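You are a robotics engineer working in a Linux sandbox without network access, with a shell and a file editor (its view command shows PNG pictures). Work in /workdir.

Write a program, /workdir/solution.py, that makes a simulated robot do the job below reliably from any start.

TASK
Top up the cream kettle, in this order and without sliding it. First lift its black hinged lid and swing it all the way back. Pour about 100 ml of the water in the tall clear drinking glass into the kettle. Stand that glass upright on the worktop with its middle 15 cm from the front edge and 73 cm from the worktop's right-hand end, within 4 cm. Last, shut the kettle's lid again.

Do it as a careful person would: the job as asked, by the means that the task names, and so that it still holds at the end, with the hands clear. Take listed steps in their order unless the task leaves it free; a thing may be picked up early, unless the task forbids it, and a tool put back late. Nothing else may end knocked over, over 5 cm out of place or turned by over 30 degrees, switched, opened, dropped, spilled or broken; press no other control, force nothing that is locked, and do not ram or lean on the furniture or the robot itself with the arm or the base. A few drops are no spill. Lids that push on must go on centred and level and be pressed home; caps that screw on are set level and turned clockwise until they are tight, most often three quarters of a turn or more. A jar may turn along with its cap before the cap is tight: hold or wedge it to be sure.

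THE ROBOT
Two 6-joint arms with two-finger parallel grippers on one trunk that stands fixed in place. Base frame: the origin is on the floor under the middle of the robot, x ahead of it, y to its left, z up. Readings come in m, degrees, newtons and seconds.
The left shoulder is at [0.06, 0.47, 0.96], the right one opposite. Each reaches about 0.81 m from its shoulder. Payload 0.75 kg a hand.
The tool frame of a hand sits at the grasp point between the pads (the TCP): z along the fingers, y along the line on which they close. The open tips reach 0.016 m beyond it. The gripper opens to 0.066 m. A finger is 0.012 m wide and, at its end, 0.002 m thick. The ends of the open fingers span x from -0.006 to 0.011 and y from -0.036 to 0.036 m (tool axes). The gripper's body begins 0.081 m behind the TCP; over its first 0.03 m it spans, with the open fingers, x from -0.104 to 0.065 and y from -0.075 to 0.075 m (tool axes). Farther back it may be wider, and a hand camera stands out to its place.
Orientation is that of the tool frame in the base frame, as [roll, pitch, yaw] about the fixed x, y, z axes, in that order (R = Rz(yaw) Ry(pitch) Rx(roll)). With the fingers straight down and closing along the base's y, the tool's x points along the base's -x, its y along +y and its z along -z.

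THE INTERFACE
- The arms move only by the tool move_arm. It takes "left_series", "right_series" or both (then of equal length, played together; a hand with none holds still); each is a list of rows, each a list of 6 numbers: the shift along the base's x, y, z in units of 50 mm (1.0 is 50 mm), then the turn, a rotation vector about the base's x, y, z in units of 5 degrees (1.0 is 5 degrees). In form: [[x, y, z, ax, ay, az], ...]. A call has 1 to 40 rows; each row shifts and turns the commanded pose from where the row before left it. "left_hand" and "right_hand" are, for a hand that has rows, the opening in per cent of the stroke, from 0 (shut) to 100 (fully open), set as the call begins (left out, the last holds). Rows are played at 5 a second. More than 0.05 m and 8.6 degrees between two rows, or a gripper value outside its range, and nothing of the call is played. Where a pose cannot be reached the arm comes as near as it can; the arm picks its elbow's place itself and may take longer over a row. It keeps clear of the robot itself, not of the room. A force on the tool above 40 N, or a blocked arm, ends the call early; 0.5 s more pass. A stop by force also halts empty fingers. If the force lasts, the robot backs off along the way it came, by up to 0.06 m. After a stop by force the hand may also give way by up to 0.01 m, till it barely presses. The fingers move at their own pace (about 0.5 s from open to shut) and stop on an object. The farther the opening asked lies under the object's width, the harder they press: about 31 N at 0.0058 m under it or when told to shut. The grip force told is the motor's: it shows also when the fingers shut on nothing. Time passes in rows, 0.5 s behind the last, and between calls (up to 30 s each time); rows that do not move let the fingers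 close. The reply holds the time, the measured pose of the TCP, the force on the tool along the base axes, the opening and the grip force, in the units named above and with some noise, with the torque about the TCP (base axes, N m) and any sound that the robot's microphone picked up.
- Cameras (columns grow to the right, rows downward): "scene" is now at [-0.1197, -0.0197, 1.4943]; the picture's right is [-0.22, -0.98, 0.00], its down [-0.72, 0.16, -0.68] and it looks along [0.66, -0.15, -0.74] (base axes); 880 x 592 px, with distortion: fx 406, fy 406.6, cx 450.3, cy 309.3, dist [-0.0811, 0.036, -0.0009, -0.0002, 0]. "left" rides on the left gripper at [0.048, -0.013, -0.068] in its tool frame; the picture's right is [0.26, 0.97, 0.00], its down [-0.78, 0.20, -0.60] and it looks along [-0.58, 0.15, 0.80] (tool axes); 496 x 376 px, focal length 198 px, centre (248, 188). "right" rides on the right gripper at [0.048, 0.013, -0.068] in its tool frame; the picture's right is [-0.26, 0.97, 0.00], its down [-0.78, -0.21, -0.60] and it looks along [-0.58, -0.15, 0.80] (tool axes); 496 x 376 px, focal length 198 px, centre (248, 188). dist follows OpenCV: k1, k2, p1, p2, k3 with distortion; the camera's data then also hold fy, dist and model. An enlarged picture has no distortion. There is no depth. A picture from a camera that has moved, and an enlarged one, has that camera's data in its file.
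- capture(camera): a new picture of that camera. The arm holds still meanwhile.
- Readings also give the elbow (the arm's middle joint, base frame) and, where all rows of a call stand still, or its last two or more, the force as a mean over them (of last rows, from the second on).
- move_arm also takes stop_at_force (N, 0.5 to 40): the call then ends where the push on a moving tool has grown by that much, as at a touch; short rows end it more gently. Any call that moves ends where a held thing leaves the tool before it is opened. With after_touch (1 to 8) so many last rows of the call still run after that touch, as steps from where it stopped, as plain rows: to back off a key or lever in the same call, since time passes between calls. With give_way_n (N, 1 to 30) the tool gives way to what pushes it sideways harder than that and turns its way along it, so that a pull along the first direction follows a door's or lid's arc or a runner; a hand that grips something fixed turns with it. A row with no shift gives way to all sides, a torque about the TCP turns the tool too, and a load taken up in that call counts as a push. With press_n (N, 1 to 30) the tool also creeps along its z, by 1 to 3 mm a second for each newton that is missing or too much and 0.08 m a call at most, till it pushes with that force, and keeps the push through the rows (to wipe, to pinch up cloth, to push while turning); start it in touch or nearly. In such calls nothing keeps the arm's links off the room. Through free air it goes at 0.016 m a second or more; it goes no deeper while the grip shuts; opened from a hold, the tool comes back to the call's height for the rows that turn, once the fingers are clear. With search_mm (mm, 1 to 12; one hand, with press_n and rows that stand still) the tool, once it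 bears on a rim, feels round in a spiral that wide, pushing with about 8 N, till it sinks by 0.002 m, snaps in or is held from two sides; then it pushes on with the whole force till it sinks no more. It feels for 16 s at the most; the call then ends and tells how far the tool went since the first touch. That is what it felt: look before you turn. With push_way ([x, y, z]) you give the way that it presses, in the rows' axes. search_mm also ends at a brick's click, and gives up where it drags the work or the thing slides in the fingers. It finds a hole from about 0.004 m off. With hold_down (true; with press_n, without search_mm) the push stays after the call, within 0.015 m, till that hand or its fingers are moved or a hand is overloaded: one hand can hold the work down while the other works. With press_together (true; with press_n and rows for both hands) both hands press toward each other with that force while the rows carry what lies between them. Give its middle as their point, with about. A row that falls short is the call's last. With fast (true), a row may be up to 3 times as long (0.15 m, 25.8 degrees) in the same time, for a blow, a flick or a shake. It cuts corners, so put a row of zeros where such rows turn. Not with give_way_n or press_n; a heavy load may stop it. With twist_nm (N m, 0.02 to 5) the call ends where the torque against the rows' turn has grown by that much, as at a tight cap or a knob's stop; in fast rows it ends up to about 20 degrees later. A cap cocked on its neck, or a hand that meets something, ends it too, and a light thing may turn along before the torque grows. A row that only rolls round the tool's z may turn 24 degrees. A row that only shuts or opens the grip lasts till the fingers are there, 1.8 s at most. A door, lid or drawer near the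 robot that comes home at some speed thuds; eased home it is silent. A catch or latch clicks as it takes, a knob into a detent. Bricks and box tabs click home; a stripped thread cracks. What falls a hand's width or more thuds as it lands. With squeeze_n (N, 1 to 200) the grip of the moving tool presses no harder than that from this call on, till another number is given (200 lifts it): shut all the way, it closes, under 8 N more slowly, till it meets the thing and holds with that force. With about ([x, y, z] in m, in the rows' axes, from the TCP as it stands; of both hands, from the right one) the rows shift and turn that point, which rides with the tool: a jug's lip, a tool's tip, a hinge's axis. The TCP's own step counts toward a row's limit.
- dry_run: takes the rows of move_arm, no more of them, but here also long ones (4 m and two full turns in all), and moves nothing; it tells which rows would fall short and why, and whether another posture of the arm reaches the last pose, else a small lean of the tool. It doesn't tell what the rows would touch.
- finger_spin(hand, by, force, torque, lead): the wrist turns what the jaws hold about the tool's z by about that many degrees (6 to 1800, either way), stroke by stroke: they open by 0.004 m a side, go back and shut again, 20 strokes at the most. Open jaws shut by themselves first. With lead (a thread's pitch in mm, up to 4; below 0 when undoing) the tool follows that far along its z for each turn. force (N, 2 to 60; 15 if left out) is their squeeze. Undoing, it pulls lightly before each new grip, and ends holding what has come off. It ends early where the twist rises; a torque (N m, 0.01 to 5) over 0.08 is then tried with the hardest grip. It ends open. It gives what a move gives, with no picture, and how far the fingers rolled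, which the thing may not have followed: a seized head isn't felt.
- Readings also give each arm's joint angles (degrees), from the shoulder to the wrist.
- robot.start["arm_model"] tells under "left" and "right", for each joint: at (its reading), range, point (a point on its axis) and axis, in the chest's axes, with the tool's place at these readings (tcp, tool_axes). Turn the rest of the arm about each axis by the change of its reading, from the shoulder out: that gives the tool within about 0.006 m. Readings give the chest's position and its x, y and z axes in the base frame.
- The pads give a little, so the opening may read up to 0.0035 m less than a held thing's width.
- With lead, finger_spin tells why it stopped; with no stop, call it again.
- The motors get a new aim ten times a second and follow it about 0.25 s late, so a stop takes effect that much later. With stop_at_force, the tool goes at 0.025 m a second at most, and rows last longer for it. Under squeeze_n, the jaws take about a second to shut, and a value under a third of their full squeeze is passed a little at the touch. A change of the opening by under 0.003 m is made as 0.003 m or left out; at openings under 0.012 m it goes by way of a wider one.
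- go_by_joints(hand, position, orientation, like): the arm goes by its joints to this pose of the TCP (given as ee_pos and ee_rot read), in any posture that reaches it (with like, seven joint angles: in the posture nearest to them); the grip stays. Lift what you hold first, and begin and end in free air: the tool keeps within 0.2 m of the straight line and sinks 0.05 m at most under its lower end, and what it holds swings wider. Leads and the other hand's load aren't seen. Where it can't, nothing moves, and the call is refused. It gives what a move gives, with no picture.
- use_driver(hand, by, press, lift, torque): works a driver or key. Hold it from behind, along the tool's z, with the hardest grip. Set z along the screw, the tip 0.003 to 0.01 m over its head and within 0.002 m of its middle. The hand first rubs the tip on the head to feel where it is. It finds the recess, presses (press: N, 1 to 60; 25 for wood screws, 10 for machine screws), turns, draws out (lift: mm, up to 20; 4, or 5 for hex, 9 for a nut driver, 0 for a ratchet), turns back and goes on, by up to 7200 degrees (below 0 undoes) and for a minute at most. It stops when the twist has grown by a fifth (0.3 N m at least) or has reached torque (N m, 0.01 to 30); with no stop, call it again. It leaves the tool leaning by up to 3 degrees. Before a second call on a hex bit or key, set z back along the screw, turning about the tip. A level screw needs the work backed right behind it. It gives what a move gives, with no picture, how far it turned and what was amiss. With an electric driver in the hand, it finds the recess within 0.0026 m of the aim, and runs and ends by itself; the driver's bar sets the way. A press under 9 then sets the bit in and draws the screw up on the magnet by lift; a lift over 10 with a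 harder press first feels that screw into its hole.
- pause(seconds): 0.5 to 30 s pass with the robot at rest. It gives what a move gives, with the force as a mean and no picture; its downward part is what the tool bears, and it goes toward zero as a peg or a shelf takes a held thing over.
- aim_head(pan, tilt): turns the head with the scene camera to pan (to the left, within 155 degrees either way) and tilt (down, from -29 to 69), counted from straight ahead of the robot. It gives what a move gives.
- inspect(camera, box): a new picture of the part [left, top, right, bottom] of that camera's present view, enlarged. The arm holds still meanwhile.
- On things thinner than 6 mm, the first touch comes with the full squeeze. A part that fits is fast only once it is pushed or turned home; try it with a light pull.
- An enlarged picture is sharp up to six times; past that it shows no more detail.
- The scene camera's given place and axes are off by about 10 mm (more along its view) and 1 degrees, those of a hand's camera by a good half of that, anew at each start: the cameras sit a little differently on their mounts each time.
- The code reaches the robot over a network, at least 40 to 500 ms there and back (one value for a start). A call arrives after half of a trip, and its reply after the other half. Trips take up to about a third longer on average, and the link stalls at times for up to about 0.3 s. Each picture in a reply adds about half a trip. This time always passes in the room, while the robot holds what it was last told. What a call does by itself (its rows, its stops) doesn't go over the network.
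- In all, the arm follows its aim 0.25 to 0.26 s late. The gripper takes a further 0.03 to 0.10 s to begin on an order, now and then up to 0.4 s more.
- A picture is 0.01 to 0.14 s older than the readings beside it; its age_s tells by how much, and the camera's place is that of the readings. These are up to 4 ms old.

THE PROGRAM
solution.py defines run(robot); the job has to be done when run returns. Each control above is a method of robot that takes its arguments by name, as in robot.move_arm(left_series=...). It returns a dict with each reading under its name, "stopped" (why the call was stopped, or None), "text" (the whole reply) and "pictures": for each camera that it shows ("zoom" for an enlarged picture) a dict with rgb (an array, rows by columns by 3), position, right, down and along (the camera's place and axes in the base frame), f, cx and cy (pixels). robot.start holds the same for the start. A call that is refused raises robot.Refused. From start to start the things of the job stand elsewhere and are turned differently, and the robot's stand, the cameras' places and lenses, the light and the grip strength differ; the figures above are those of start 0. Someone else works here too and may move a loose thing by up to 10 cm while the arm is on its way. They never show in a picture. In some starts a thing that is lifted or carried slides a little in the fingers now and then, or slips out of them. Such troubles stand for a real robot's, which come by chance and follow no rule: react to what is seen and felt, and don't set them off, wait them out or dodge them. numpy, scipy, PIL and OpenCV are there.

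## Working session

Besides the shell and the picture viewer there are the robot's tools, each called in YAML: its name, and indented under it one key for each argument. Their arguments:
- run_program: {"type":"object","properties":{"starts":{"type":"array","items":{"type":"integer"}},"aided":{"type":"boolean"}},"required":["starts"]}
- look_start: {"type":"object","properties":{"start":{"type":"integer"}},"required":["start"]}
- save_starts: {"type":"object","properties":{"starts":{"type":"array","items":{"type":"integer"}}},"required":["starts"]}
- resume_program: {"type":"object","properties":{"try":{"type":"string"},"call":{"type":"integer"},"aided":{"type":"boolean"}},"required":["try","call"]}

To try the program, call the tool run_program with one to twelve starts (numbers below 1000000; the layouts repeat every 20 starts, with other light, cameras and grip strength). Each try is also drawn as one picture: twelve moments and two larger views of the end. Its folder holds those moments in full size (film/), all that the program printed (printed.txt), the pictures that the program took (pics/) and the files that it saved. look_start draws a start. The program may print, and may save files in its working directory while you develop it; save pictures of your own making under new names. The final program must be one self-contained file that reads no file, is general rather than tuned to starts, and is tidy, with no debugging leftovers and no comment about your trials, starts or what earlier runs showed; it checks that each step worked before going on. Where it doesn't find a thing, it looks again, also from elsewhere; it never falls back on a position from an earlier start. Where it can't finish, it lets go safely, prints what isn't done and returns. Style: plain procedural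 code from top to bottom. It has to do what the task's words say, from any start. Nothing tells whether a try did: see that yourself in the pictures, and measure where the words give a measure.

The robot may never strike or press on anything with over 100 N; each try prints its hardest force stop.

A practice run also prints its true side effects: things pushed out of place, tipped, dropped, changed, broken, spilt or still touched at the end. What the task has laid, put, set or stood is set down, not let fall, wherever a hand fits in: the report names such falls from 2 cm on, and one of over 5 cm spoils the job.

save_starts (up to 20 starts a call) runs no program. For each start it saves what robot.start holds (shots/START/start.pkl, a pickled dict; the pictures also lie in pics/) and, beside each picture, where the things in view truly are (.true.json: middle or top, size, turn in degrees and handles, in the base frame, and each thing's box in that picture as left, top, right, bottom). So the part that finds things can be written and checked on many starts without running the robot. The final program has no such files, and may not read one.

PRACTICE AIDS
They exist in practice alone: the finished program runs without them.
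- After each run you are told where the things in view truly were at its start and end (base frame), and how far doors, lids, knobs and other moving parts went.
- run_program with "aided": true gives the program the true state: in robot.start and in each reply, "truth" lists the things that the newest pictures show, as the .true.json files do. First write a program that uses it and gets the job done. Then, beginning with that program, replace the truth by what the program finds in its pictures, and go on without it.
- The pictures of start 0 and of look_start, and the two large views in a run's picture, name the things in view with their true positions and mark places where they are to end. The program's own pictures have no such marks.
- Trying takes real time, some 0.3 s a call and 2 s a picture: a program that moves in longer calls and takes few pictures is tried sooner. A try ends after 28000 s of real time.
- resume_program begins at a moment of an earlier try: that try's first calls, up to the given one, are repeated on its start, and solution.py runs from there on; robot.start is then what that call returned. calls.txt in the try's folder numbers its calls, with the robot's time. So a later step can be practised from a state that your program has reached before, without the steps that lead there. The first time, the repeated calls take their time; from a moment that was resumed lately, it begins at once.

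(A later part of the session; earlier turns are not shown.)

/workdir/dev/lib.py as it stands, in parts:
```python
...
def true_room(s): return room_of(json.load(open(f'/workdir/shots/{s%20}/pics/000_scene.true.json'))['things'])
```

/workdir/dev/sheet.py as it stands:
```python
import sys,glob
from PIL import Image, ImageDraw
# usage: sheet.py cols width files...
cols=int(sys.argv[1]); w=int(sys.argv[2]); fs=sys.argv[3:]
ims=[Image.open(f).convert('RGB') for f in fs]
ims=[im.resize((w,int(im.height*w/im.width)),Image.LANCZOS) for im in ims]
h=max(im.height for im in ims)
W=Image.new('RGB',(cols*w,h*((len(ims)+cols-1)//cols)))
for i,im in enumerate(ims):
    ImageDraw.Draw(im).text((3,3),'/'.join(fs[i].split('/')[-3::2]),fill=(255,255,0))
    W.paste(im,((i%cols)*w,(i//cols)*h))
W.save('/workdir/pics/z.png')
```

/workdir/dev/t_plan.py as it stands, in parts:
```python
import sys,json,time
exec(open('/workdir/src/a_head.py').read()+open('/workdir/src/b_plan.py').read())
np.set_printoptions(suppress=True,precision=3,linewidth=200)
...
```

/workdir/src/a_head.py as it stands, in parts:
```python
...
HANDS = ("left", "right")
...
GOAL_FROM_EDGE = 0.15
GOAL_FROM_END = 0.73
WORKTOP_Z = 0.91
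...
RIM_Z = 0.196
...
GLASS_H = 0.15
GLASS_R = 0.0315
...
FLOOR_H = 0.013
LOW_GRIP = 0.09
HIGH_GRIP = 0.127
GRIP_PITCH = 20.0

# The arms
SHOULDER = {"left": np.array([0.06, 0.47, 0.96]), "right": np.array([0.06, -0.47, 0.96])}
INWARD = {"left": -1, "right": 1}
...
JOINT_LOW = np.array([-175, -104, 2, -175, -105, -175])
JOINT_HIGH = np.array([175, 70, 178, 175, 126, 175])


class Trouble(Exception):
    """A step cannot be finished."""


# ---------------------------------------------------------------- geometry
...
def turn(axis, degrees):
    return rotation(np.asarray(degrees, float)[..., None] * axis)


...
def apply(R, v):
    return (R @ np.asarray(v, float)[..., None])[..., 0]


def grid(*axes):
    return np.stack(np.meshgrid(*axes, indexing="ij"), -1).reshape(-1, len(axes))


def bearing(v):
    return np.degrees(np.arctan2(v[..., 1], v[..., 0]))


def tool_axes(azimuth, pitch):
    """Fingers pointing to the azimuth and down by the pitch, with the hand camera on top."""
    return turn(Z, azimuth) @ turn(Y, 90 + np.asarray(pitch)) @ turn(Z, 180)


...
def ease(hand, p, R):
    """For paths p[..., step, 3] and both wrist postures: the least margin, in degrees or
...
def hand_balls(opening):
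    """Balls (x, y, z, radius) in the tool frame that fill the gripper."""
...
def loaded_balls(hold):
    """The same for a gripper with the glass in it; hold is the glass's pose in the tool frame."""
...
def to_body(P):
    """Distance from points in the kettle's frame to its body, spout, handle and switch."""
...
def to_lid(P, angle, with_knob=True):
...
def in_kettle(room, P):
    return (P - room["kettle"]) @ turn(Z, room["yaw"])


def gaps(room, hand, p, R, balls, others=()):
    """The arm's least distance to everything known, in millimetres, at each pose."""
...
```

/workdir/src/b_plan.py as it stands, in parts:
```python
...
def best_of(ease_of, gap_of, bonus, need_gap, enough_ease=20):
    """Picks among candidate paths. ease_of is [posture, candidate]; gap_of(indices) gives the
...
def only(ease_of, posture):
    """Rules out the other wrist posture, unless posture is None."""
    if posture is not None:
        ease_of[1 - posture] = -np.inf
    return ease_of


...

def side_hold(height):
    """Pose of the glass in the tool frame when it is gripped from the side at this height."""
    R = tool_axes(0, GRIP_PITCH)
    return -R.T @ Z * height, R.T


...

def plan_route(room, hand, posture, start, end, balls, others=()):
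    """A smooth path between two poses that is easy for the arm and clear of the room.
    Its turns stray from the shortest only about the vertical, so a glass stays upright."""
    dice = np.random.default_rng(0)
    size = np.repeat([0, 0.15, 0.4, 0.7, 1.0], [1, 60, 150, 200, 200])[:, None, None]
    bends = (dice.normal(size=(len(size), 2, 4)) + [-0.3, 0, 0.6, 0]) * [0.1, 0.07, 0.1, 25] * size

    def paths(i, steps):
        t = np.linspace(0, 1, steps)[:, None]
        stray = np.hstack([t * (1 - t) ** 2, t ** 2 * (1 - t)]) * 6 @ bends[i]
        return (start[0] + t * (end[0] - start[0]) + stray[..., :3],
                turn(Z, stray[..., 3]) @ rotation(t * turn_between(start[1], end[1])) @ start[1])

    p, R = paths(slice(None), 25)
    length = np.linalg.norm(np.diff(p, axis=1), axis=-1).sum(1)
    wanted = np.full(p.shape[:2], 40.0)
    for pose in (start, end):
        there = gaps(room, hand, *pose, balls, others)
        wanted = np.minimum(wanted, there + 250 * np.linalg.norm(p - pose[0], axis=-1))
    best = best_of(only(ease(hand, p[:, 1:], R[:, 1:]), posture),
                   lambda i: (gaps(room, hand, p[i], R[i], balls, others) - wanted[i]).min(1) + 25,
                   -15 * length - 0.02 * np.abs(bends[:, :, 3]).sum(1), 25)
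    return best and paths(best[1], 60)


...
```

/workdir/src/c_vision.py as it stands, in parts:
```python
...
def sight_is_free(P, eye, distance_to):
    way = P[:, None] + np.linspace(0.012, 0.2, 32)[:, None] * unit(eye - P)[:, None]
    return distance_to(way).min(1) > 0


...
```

View /workdir/start0/pics/000_scene.png

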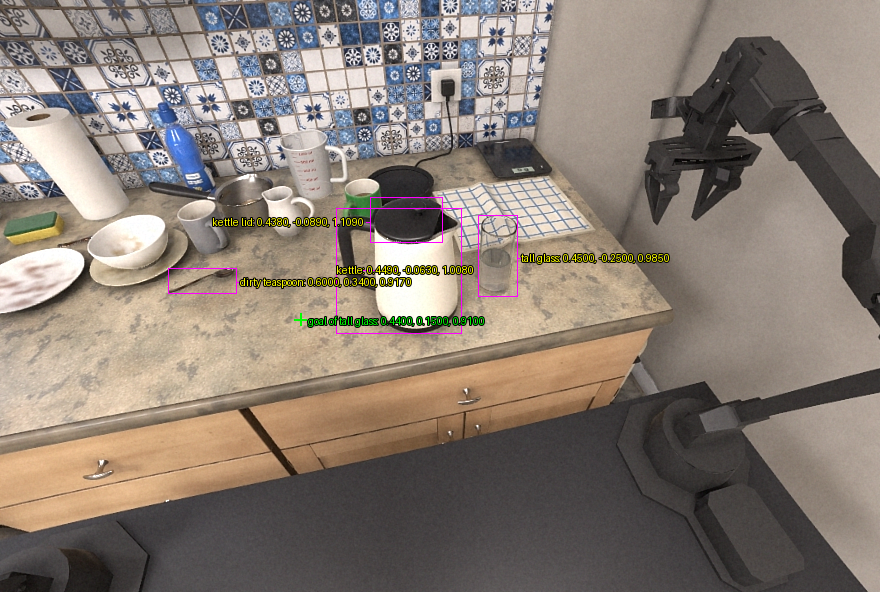

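```bash
cd /workdir/dev && cat > t_lay.py <<'E'
from lib import *
for s in range(20):
    r=true_room(s); goal=np.array([r['edge']+.15,r['end']+.73,.91])
    d=lambda h,p:np.linalg.norm((p-SHOULDER[h])[:2])
    print(s,'edge %.3f end %.3f'%(r['edge'],r['end']),'kettle',r['kettle'][:2].round(3),int(r['yaw']),'glass',r['glass'][:2].round(3),'goal',goal[:2].round(3),'R->goal %.2f L->glass %.2f R->glass %.2f L->k %.2f R->k %.2f'%(d('right',goal),d('left',r['glass']),d('right',r['glass']),d('left',r['kettle']),d('right',r['kettle'])))
E
python3 t_lay.py; cat ../runs/009_start0/log.txt
```

```text
0 edge 0.290 end -0.580 kettle [ 0.437 -0.093] 68 glass [ 0.45 -0.25] goal [0.44 0.15] R->goal 0.73 L->glass 0.82 R->glass 0.45 L->k 0.68 R->k 0.53
1 edge 0.240 end -0.580 kettle [ 0.431 -0.027] -70 glass [ 0.346 -0.356] goal [0.39 0.15] R->goal 0.70 L->glass 0.87 R->glass 0.31 L->k 0.62 R->k 0.58
2 edge 0.240 end -0.530 kettle [0.419 0.022] -24 glass [ 0.411 -0.327] goal [0.39 0.2 ] R->goal 0.75 L->glass 0.87 R->glass 0.38 L->k 0.57 R->k 0.61
3 edge 0.340 end -0.580 kettle [ 0.502 -0.051] -165 glass [ 0.461 -0.372] goal [0.49 0.15] R->goal 0.75 L->glass 0.93 R->glass 0.41 L->k 0.68 R->k 0.61
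4 edge 0.240 end -0.530 kettle [ 0.357 -0.03 ] 27 glass [ 0.358 -0.194] goal [0.39 0.2 ] R->goal 0.75 L->glass 0.73 R->glass 0.41 L->k 0.58 R->k 0.53
5 edge 0.290 end -0.580 kettle [ 0.455 -0.042] -107 glass [ 0.421 -0.308] goal [0.44 0.15] R->goal 0.73 L->glass 0.86 R->glass 0.40 L->k 0.65 R->k 0.58
6 edge 0.340 end -0.580 kettle [ 0.469 -0.066] 21 glass [ 0.509 -0.27 ] goal [0.49 0.15] R->goal 0.75 L->glass 0.87 R->glass 0.49 L->k 0.67 R->k 0.57
7 edge 0.240 end -0.580 kettle [ 0.325 -0.095] 92 glass [ 0.369 -0.283] goal [0.39 0.15] R->goal 0.70 L->glass 0.81 R->glass 0.36 L->k 0.62 R->k 0.46
8 edge 0.290 end -0.630 kettle [ 0.403 -0.103] 20 glass [ 0.474 -0.349] goal [0.44 0.1 ] R->goal 0.69 L->glass 0.92 R->glass 0.43 L->k 0.67 R->k 0.50
9 edge 0.240 end -0.580 kettle [ 0.348 -0.122] 19 glass [ 0.337 -0.304] goal [0.39 0.15] R->goal 0.70 L->glass 0.82 R->glass 0.32 L->k 0.66 R->k 0.45
10 edge 0.240 end -0.530 kettle [ 0.393 -0.025] 133 glass [ 0.356 -0.307] goal [0.39 0.2 ] R->goal 0.75 L->glass 0.83 R->glass 0.34 L->k 0.60 R->k 0.56
11 edge 0.240 end -0.530 kettle [0.43 0.05] -104 glass [ 0.396 -0.256] goal [0.39 0.2 ] R->goal 0.75 L->glass 0.80 R->glass 0.40 L->k 0.56 R->k 0.64
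12 edge 0.340 end -0.580 kettle [ 0.485 -0.09 ] 79 glass [ 0.527 -0.349] goal [0.49 0.15] R->goal 0.75 L->glass 0.94 R->glass 0.48 L->k 0.70 R->k 0.57
13 edge 0.240 end -0.530 kettle [0.455 0.046] -156 glass [ 0.413 -0.167] goal [0.39 0.2 ] R->goal 0.75 L->glass 0.73 R->glass 0.47 L->k 0.58 R->k 0.65
14 edge 0.290 end -0.530 kettle [ 0.47  -0.054] 96 glass [ 0.437 -0.324] goal [0.44 0.2 ] R->goal 0.77 L->glass 0.88 R->glass 0.40 L->k 0.67 R->k 0.58
15 edge 0.340 end -0.530 kettle [ 0.53  -0.018] 104 glass [ 0.431 -0.24 ] goal [0.49 0.2 ] R->goal 0.80 L->glass 0.80 R->glass 0.44 L->k 0.68 R->k 0.65
16 edge 0.340 end -0.580 kettle [ 0.541 -0.005] -142 glass [ 0.507 -0.236] goal [0.49 0.15] R->goal 0.75 L->glass 0.84 R->glass 0.50 L->k 0.68 R->k 0.67
17 edge 0.340 end -0.580 kettle [ 0.554 -0.075] 135 glass [ 0.479 -0.24 ] goal [0.49 0.15] R->goal 0.75 L->glass 0.82 R->glass 0.48 L->k 0.74 R->k 0.63
18 edge 0.240 end -0.530 kettle [ 0.367 -0.033] 68 glass [ 0.395 -0.234] goal [0.39 0.2 ] R->goal 0.75 L->glass 0.78 R->glass 0.41 L->k 0.59 R->k 0.53
19 edge 0.340 end -0.580 kettle [ 0.453 -0.029] -95 glass [ 0.463 -0.306] goal [0.49 0.15] R->goal 0.75 L->glass 0.87 R->glass 0.44 L->k 0.64 R->k 0.59
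[6] corner ((0.29100000000000015), (-0.5779999999999997)) head [ 0.0041 -0.0051  0.0102 -0.1106  0.5436  0.3426]
[8] d01 kettle [ 0.4379 -0.0926  1.1047 68.1986  0.2006 -0.1638  0.    ] 0.751
[10] d02 glass [ 0.4486 -0.2493  1.0595  0.0001  0.0136 -0.0635  0.0748] 0.938 0.896 161.017
[13] mount left [-0.0018  0.0017 -0.0033] [(1.0), (0.881578947368421)]
[13] d03 knob look left 0.582 [-0.0081 -0.0125  0.0075] [ 1.6458 -2.1434 -0.0308]
[18] d04 knob look left 0.711 [-0.0098 -0.0138  0.0072] [ 3.0845 -2.8594 -2.5435]
[22] knob grip 0.02
[23] swung 0.019 []
[25] released []
[28] d05 kettle [ 0.4402 -0.0916  1.1057 71.3714  0.0182 -0.0617 82.0001] 0.759
[30] d06 glass [ 0.4485 -0.2493  1.0595  0.0002 -0.0032 -0.0643  0.0748] 0.958 0.896 161.0
[33] mount right [ 0.0008  0.0015 -0.0053] [(1.0), (0.9868421052631579)]
[33] d07 glass look right 0.896 0.562 [-0.0014  0.0001 -0.0022] [-2.0825 -0.728  -0.0002] 0.075
[37] d08 glass look right 0.312 0.75 [-0.0025  0.0004 -0.0026] [-1.4653 -0.0131  0.0002] 0.075
[40] d09 glass look right 0.312 0.771 [-0.0024  0.0006 -0.003 ] [-1.38   -0.2257  0.0004] 0.075
[42] at glass [ 0.0006 -0.0008 -0.001 ] [-10.3, -4.9, 0.3]
[43] glass grip 0.059 31.4
[45] d10 held right [ 0.0115 -0.0075 -0.0041] [0.0011 1.4787 0.0756] 0.875 0.583 158.904
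[45] pour plan ((-2.376715389181049), 'right', ([ 54.8629,  -1.    , -20.    ,   0.018 ,   0.065 ,   0.    ,   0.14  ]), np.int64(0))
[47] d11 held right [-0.009   0.0014 -0.0035] [-0.8709 -0.7672  0.0852] 0.792 0.438 134.083
[51] d12 pouring 74.815
[52] tilt err [ 0.5074 -0.4539  0.7046] []
[54] d13 held right [ 0.0053 -0.0015 -0.0012] [-0.9203  0.0453  0.0633] 0.729 0.167 190.65
[54] poured 26.916 lag 2.936
[58] d14 pouring 82.738
[59] tilt err [ 0.0818 -0.2405  1.2716] []
[61] d15 held right [-0.002  -0.0034  0.0008] [ 1.9205 -0.7279  0.0628] 0.75 0.229 192.012
[61] poured 26.916 lag 10.859
[65] d16 pouring 90.662
[66] tilt err [ 0.5953 -0.4687  0.814 ] []
[68] d17 held right [-0.0006 -0.0041  0.0004] [ 1.9809 -0.5322  0.0707] 0.771 0.229 171.452
[68] poured 26.916 lag 18.783
[68] handover (([0.29, 0.14, 0.96]), (90.0), (-90.0), np.int64(0))
[71] d18 held right [ 0.0007 -0.0072  0.0012] [ 2.6521 -0.1901  0.0852] 0.812 0.146 133.983
[72] d19 held right [ 0.     -0.0074  0.0016] [ 2.5264 -0.6679  0.0846] 0.854 0.167 135.536
[75] d20 glass look left 0.125 0.417 [-0.0244 -0.0184 -0.0233] [-0.3667  0.7133  0.    ] 0.085
```

```bash
cd /workdir/runs/009_start0 && python3 ../../dev/sheet.py 3 500 d10*.jpg d11*.jpg d13*.jpg d12*.jpg d15*.jpg d14*.jpg && ls pics | head -80 | tr '\n' ' '
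```

```text
000_left.json 000_left.png 000_right.json 000_right.png 000_scene.json 000_scene.png 002_scene.json 002_scene.png 004_scene.json 004_scene.png 006_scene.json 006_scene.png 007_scene.json 007_scene.png 008_zoom.json 008_zoom.png 009_scene.json 009_scene.png 010_zoom.json 010_zoom.png 014_left.json 014_left.png 019_left.json 019_left.png 032_scene.json 032_scene.png 033_zoom.json 033_zoom.png 034_scene.json 034_scene.png 035_zoom.json 035_zoom.png 039_right.json 039_right.png 043_right.json 043_right.png 047_right.json 047_right.png 053_zoom.json 053_zoom.png 056_zoom.json 056_zoom.png 061_zoom.json 061_zoom.png 065_zoom.json 065_zoom.png 070_zoom.json 070_zoom.png 074_zoom.json 074_zoom.png 079_zoom.json 079_zoom.png 083_zoom.json 083_zoom.png 087_zoom.json 087_zoom.png 088_zoom.json 088_zoom.png 092_left.json 092_left.png 
```

View /workdir/pics/z.png

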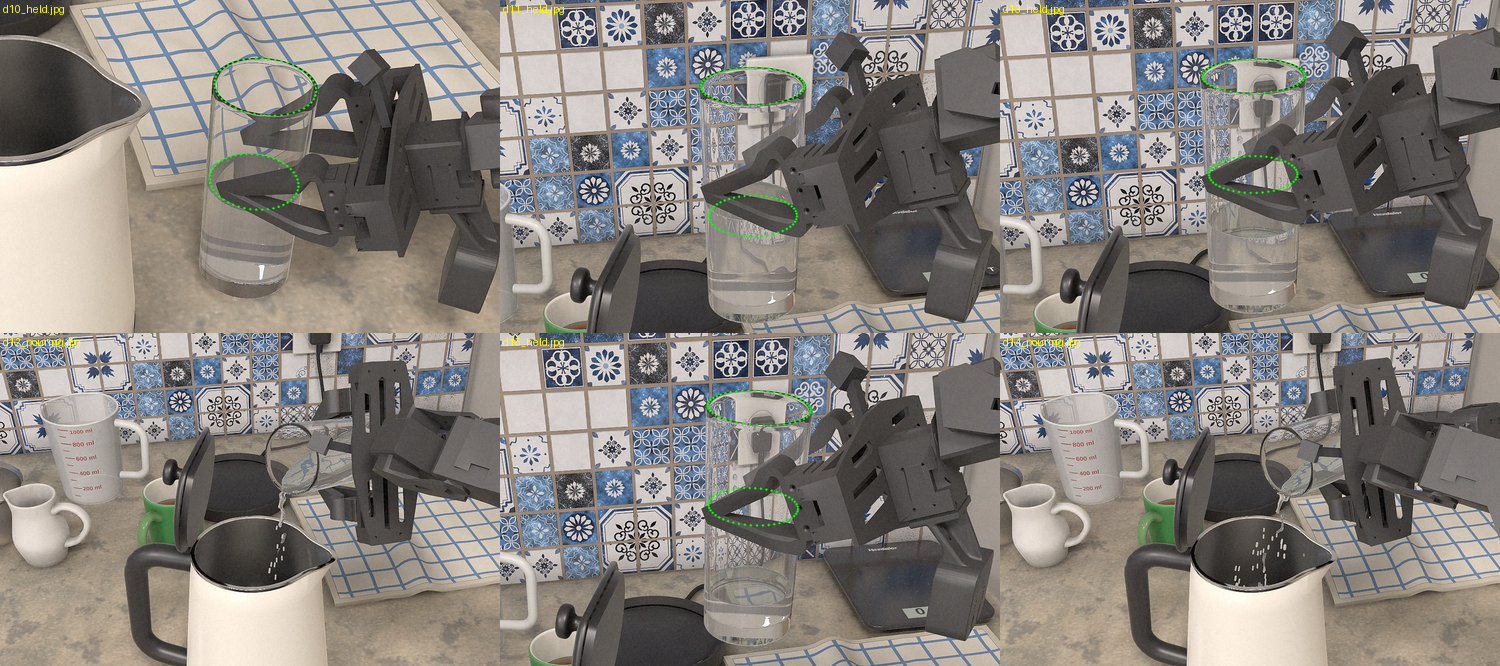

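```bash
cd /workdir && cp -r src src_v1
python3 - <<'E'
import re
s=open('src/b_plan.py').read()
a=s.index('def side_hold'); b=s.index('def plan_route')
new='''def side_hold():
    """Pose of the glass in the tool frame when it is gripped from the side."""
    R = tool_axes(0, GRIP_PITCH)
    return -R.T @ Z * GRIP_HEIGHT, R.T


def carrying(hold, foot, axes):
    """The tool pose that puts the held glass's foot and axes here."""
    R = axes @ hold[1].T
    return foot - R @ hold[0], R


def pour_path(room, hold, option, tilts):
    """Tool poses that bring the lip over the kettle while tilting the glass."""
    azimuth, side, skew, from_lid, lip_z, out, up = (np.asarray(option)[..., k, None] for k in range(7))
    tilt_axis = turn(Z, azimuth + skew)[..., 0]
    foot_way = side[..., None] * np.cross(Z, tilt_axis)
    tip = turn(tilt_axis, side * tilts)
    way_to_go = np.clip(1 - np.asarray(tilts) / 58, 0, 1)[:, None]
    lip = (room["kettle"] + Z * (RIM_Z + lip_z[..., None]) - turn(Z, room["yaw"])[:, 0] * from_lid[..., None]
           + foot_way * (0.012 + out[..., None] * way_to_go ** 2) + Z * up[..., None] * way_to_go)
    return carrying(hold, lip - apply(tip, Z * GLASS_H - foot_way * GLASS_R), tip @ turn(Z, azimuth))


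def plan_pour(room, grip, hold):
    """How the glass can be poured from with this grip: the score and the option for pour_path."""
    hand, way, posture = grip
    azimuths = bearing(room["kettle"] - SHOULDER[hand]) + way * INWARD[hand] * np.arange(10, 76, 8.)
    options = np.array([(*o, *start) for o in grid(azimuths, (1, -1), (-20, 0, 20), (0.008, 0.018), (0.05, 0.065))
                        for start in ((0.0, 0.14), (0.07, 0.09), (0.13, 0.03))])
    p, R = pour_path(room, hold, options, np.array([0, 10, 20, 30, 40, 50, 60, 72, 86]))
    bonus = 12 - 0.1 * np.abs(options[:, 2]) - 200 * options[:, 3] - 200 * options[:, 4] - 10 * options[:, 5]
    best = best_of(only(ease(hand, p, R), posture),
                   lambda i: gaps({**room, "glass": None}, hand, p[i], R[i], loaded_balls(hold)).min(1), bonus, 25)
    return (best[0], options[best[1]]) if best else (-np.inf, None)


def side_path(foot, azimuth):
    """Poses from which the hand looks at an upright glass, far and near, the grip and the lift."""
    R = tool_axes(azimuth, GRIP_PITCH)[..., None, :, :]
    back, up = np.array([[0.08, 0.045, 0, 0], [0.065, 0.003, 0, LIFT]])[..., None]
    p = foot[..., None, :] + Z * (GRIP_HEIGHT + up) - turn(Z, azimuth)[..., None, :, 0] * back
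    return p, np.broadcast_to(R, p.shape + (3,))


def side_access(room, hand, way, feet):
    """How easily the hand takes or leaves the glass at these places, and from which azimuths;
    both as [posture, place]."""
    offsets = np.arange(10, 81, 7.)
    azimuths = bearing(feet - SHOULDER[hand])[:, None] + way * INWARD[hand] * offsets
    p, R = side_path(feet[:, None], azimuths)
    margin = ease(hand, p, R)
    gap, easy = np.zeros(azimuths.shape), margin.max(0) > 2
    gap[easy] = gaps({**room, "glass": None}, hand, p[easy], R[easy], hand_balls(0.066)).min(1)
    score = np.minimum(margin, 20) - 30 * np.maximum(1 - gap / 30, 0) - 0.03 * np.abs(offsets - 35) - (way < 0)
    score = np.where((margin > 2) & (gap > 0), score, -np.inf)
    return score.max(-1), azimuths[np.arange(len(feet)), score.argmax(-1)]


def goal_of(room):
    return np.array([room["edge"] + GOAL_FROM_EDGE, room["end"] + GOAL_FROM_END, WORKTOP_Z])


def free_places(room):
    """Where the glass may stand for a while, in sight and apart from its goal, and how good each is."""
    feet = grid(room["edge"] + np.arange(0.055, 0.24, 0.02), room["end"] + np.arange(0.15, 0.9, 0.02), [WORKTOP_Z])
    K = in_kettle(room, feet[:, None] + Z * np.array([[0.02], [0.08], [0.15]]))
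    to_kettle = np.minimum(to_body(K), to_lid(K, room["lid"])).min(1) - GLASS_R
    in_sight = sight_is_free(K[:, 0], in_kettle(room, room["eye"]), lambda Q: to_body(Q) - GLASS_R)
    worth = 20 - 400 * np.maximum(0.05 - to_kettle, 0) - 200 * np.maximum(room["edge"] + 0.08 - feet[:, 0], 0)
    keep = in_sight & (to_kettle > 0.025) & (np.linalg.norm(feet - goal_of(room), axis=1) > 0.07)
    return feet[keep], worth[keep]


def plan_carry(room, to_pour, grip=None):
    """The next leg of the glass's way, either to a hand that can pour or to the goal. The way may
    lead over free places, where one grip leaves the glass and another takes it.
    Returns the grip and where that leaves the glass; None stands for pouring."""
    free, worth = free_places(room)
    feet, worth = np.vstack([free, goal_of(room), room["stood"]]), np.r_[worth, -np.inf, -np.inf]
    access = np.concatenate([side_access(room, hand, way, feet)[0] for hand, way, _ in GRIPS[::2]])
    access[:, :-2] = np.minimum(access[:, :-2], worth[:-2] + 0.1 * access[:, :-2])
    pouring = np.array([plan_pour(room, g, side_hold())[0] if to_pour and g[1] > 0 else -np.inf for g in GRIPS])
    standing = np.full(len(feet), -np.inf)
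    standing[-2] = -np.inf if to_pour else np.inf
    for _ in range(3):
        leaving = np.minimum(access, standing) - 3 * np.linalg.norm(feet - room["stood"], axis=1)
        holding = np.maximum(pouring, leaving.max(1))
        standing[:-2] = np.minimum(access, holding[:, None]).max(0)[:-2] - RELAY_COST
    taking = np.minimum(access[:, -1], holding) if grip is None else np.where([g == grip for g in GRIPS], holding, -np.inf)
    k = taking.argmax()
    if not np.isfinite(taking[k]):
        raise Trouble("no hand can bring the glass where it has to go")
    dbg('carry plan', GRIPS[k], taking[k], 'pour', pouring[k], feet[leaving[k].argmax()], access[k, -1], access[k, leaving[k].argmax()])
    return GRIPS[k], None if pouring[k] >= holding[k] else feet[leaving[k].argmax()]


'''
open('src/b_plan.py','w').write(s[:a]+new+s[b:])
s=open('src/a_head.py').read()
s=s.replace('''LOW_GRIP = 0.09
HIGH_GRIP = 0.127
GRIP_PITCH = 20.0
''','''GRIP_HEIGHT = 0.09
GRIP_PITCH = 20.0
LIFT = 0.03
''')
s=s.replace('''JOINT_HIGH = np.array([175, 70, 178, 175, 126, 175])
''','''JOINT_HIGH = np.array([175, 70, 178, 175, 126, 175])

# A grip on the glass: the hand, whether its wrist is bent inward (1) or outward (-1), and the
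# wrist's posture. The joints' limits allow no change of grip while the glass is held.
GRIPS = [(hand, way, posture) for hand in HANDS for way in (1, -1) for posture in (0, 1)]
RELAY_COST = 6.0
''')
open('src/a_head.py','w').write(s)
E
cat >> dev/lib.py <<'E'
def dbg(*a,pic=None): print('   ',*[round(float(v),2) if isinstance(v,(float,np.floating)) else v for v in a])
E
cat > dev/t_chain.py <<'E'
from lib import *
for s in (range(20) if len(sys.argv)<2 else map(int,sys.argv[1:])):
    room={**true_room(s),'lid':82,'eye':np.array([-.12,-.02,1.49])}; room['stood']=room['glass']
    print(s,'kettle',(room['kettle']-[room['edge'],0,0])[:2].round(2),int(room['yaw']),'edge',round(room['edge'],2)); t=time.time()
    to_pour=True
    for _ in range(5):
        g,foot=plan_carry(room,to_pour)
        if foot is None:
            to_pour=False; g,foot=plan_carry(room,False,g)
        room['stood']=room['glass']=foot
        if np.linalg.norm(foot-goal_of(room))<.01: break
    print('    t',round(time.time()-t,1))
E
cd dev && python3 t_chain.py
```

```text
0 kettle [ 0.15 -0.09] 68 edge 0.29
    carry plan ('right', 1, 0) 14.7 pour 14.7 [ 0.445 -0.25   0.91 ] 18.83 18.83
    carry plan ('right', 1, 0) 10.38 pour -inf [ 0.445 -0.25   0.91 ] 18.83 18.83
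    carry plan ('right', -1, 0) 16.39 pour -inf [0.44 0.15 0.91] 17.59 17.59
    t 0.9
1 kettle [ 0.19 -0.03] -70 edge 0.24
    carry plan ('right', -1, 0) 7.47 pour -inf [0.295 0.05  0.91 ] 17.83 14.71
    carry plan ('left', 1, 0) 14.7 pour 14.7 [0.295 0.05  0.91 ] 18.83 14.81
    carry plan ('left', 1, 0) 18.42 pour -inf [0.39 0.15 0.91] 18.83 18.83
    t 1.2
2 kettle [0.18 0.02] -24 edge 0.24
    carry plan ('right', 1, 1) 13.44 pour 13.44 [ 0.415 -0.32   0.91 ] 18.83 18.83
    carry plan ('right', 1, 1) 9.86 pour -inf [ 0.335 -0.22   0.91 ] 18.83 18.83
    carry plan ('left', -1, 0) 16.56 pour -inf [0.39 0.2  0.91] 17.31 17.83
    t 1.1
3 kettle [ 0.16 -0.05] -165 edge 0.34
    carry plan ('right', -1, 0) -8.79 pour -inf [0.415 0.11  0.91 ] 17.83 12.59
    carry plan ('left', 1, 0) -1.34 pour -1.34 [0.415 0.11  0.91 ] 18.83 12.69
    carry plan ('left', 1, 0) 18.58 pour -inf [0.49 0.15 0.91] 18.83 18.83
    t 1.0
4 kettle [ 0.12 -0.03] 27 edge 0.24
    carry plan ('right', 1, 1) 11.06 pour 11.06 [ 0.355 -0.2    0.91 ] 18.83 18.83
    carry plan ('right', 1, 1) 8.37 pour -inf [ 0.295 -0.22   0.91 ] 18.83 16.88
    carry plan ('left', -1, 0) 14.58 pour -inf [0.39 0.2  0.91] 14.58 17.83
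    t 1.1
5 kettle [ 0.17 -0.04] -107 edge 0.29
    carry plan ('right', -1, 0) 7.54 pour -inf [0.345 0.07  0.91 ] 17.83 15.17
    carry plan ('left', 1, 0) 14.7 pour 14.7 [0.345 0.07  0.91 ] 18.83 15.27
    carry plan ('left', 1, 0) 18.46 pour -inf [0.44 0.15 0.91] 18.83 18.83
    t 1.0
6 kettle [ 0.13 -0.07] 21 edge 0.34
    carry plan ('right', 1, 1) 12.64 pour 12.64 [ 0.515 -0.27   0.91 ] 18.83 18.83
    carry plan ('right', 1, 1) 4.45 pour -inf [ 0.515 -0.27   0.91 ] 18.83 18.83
    carry plan ('right', -1, 0) 10.46 pour -inf [0.435 0.09  0.91 ] 17.83 17.83
    carry plan ('left', 1, 0) 18.59 pour -inf [0.49 0.15 0.91] 18.83 18.83
    t 1.2
7 kettle [ 0.09 -0.09] 92 edge 0.24
    carry plan ('right', 1, 0) 14.7 pour 14.7 [ 0.375 -0.29   0.91 ] 18.83 18.83
    carry plan ('right', 1, 0) 4.25 pour -inf [ 0.375 -0.29   0.91 ] 18.83 18.83
    carry plan ('right', -1, 0) 10.24 pour -inf [0.315 0.13  0.91 ] 17.83 17.41
    carry plan ('left', 1, 0) 18.6 pour -inf [0.39 0.15 0.91] 18.83 18.83
    t 1.1
8 kettle [ 0.11 -0.1 ] 20 edge 0.29
    carry plan ('right', 1, 1) 10.24 pour 10.24 [ 0.465 -0.34   0.91 ] 18.83 18.83
    carry plan ('right', 1, 1) 10.44 pour -inf [ 0.465 -0.34   0.91 ] 18.83 18.83
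    carry plan ('right', -1, 0) 16.51 pour -inf [0.44 0.1  0.91] 17.83 17.83
    t 1.0
9 kettle [ 0.11 -0.12] 19 edge 0.24
    carry plan ('right', 1, 1) 10.98 pour 10.98 [ 0.335 -0.31   0.91 ] 18.8 18.8
    carry plan ('right', 1, 1) 10.41 pour -inf [ 0.335 -0.31   0.91 ] 18.8 18.8
    carry plan ('right', -1, 0) 16.41 pour -inf [0.39 0.15 0.91] 17.83 17.8
    t 1.1
10 kettle [ 0.15 -0.02] 133 edge 0.24
    carry plan ('right', 1, 0) 12.7 pour 12.7 [ 0.355 -0.3    0.91 ] 18.83 18.83
    carry plan ('right', 1, 0) 10.02 pour -inf [ 0.315 -0.22   0.91 ] 18.83 18.83
    carry plan ('left', -1, 0) 16.55 pour -inf [0.39 0.2  0.91] 17.38 17.83
    t 0.9
11 kettle [0.19 0.05] -104 edge 0.24
    carry plan ('right', -1, 0) 7.49 pour -inf [0.315 0.14  0.91 ] 17.83 14.71
    carry plan ('left', 1, 0) 14.7 pour 14.7 [0.315 0.14  0.91 ] 18.83 14.81
    carry plan ('left', 1, 0) 18.54 pour -inf [0.39 0.2  0.91] 18.83 18.83
    t 1.1
12 kettle [ 0.15 -0.09] 79 edge 0.34
    carry plan ('right', 1, 0) 14.7 pour 14.7 [ 0.535 -0.35   0.91 ] 18.83 18.83
    carry plan ('right', 1, 0) 9.22 pour -inf [0.395 0.19  0.91 ] 18.83 16.84
    carry plan ('left', 1, 0) 18.52 pour -inf [0.49 0.15 0.91] 18.83 18.83
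    t 0.9
13 kettle [0.21 0.05] -156 edge 0.24
    carry plan ('right', -1, 0) 4.47 pour -inf [0.315 0.18  0.91 ] 17.83 13.61
    carry plan ('left', 1, 0) 11.55 pour 11.55 [0.315 0.18  0.91 ] 18.83 13.71
    carry plan ('left', 1, 0) 18.6 pour -inf [0.39 0.2  0.91] 18.83 18.83
    t 1.3
14 kettle [ 0.18 -0.05] 96 edge 0.29
    carry plan ('right', 1, 0) 14.7 pour 14.7 [ 0.445 -0.32   0.91 ] 18.83 18.83
    carry plan ('right', 1, 0) 9.83 pour -inf [ 0.365 -0.2    0.91 ] 18.83 18.83
    carry plan ('left', -1, 0) 16.61 pour -inf [0.44 0.2  0.91] 17.38 17.83
    t 1.0
15 kettle [ 0.19 -0.02] 104 edge 0.34
    carry plan ('right', 1, 0) 12.7 pour 12.7 [ 0.435 -0.24   0.91 ] 18.83 18.83
    carry plan ('right', 1, 0) 10.31 pour -inf [ 0.415 -0.18   0.91 ] 18.83 18.83
    carry plan ('left', -1, 0) 16.67 pour -inf [0.49 0.2  0.91] 17.38 17.83
    t 0.9
16 kettle [ 0.2 -0. ] -142 edge 0.34
    carry plan ('right', -1, 0) -0.22 pour -inf [ 0.395 -0.03   0.91 ] 17.83 6.91
    carry plan ('left', 1, 0) 6.49 pour 6.49 [ 0.395 -0.03   0.91 ] 17.95 7.03
    carry plan ('left', 1, 0) 18.22 pour -inf [0.49 0.15 0.91] 17.95 18.83
    t 1.0
17 kettle [ 0.21 -0.07] 135 edge 0.34
    carry plan ('right', 1, 0) 9.03 pour 9.03 [ 0.475 -0.23   0.91 ] 18.83 18.83
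    carry plan ('right', 1, 0) 10.41 pour -inf [ 0.435 -0.17   0.91 ] 18.83 18.28
    carry plan ('left', -1, 0) 16.86 pour -inf [0.49 0.15 0.91] 17.38 17.83
    t 1.0
18 kettle [ 0.13 -0.03] 68 edge 0.24
    carry plan ('right', 1, 0) 14.7 pour 14.7 [ 0.395 -0.24   0.91 ] 18.83 18.83
    carry plan ('right', 1, 0) 10.23 pour -inf [ 0.295 -0.22   0.91 ] 18.83 16.88
    carry plan ('left', -1, 0) 16.54 pour -inf [0.39 0.2  0.91] 17.59 17.83
    t 1.0
19 kettle [ 0.11 -0.03] -95 edge 0.34
    carry plan ('right', -1, 0) 7.38 pour -inf [0.415 0.13  0.91 ] 17.83 17.83
    carry plan ('left', 1, 0) 14.7 pour 14.7 [0.415 0.13  0.91 ] 18.83 18.83
    carry plan ('left', 1, 0) 18.6 pour -inf [0.49 0.15 0.91] 18.83 18.83
    t 0.9
```

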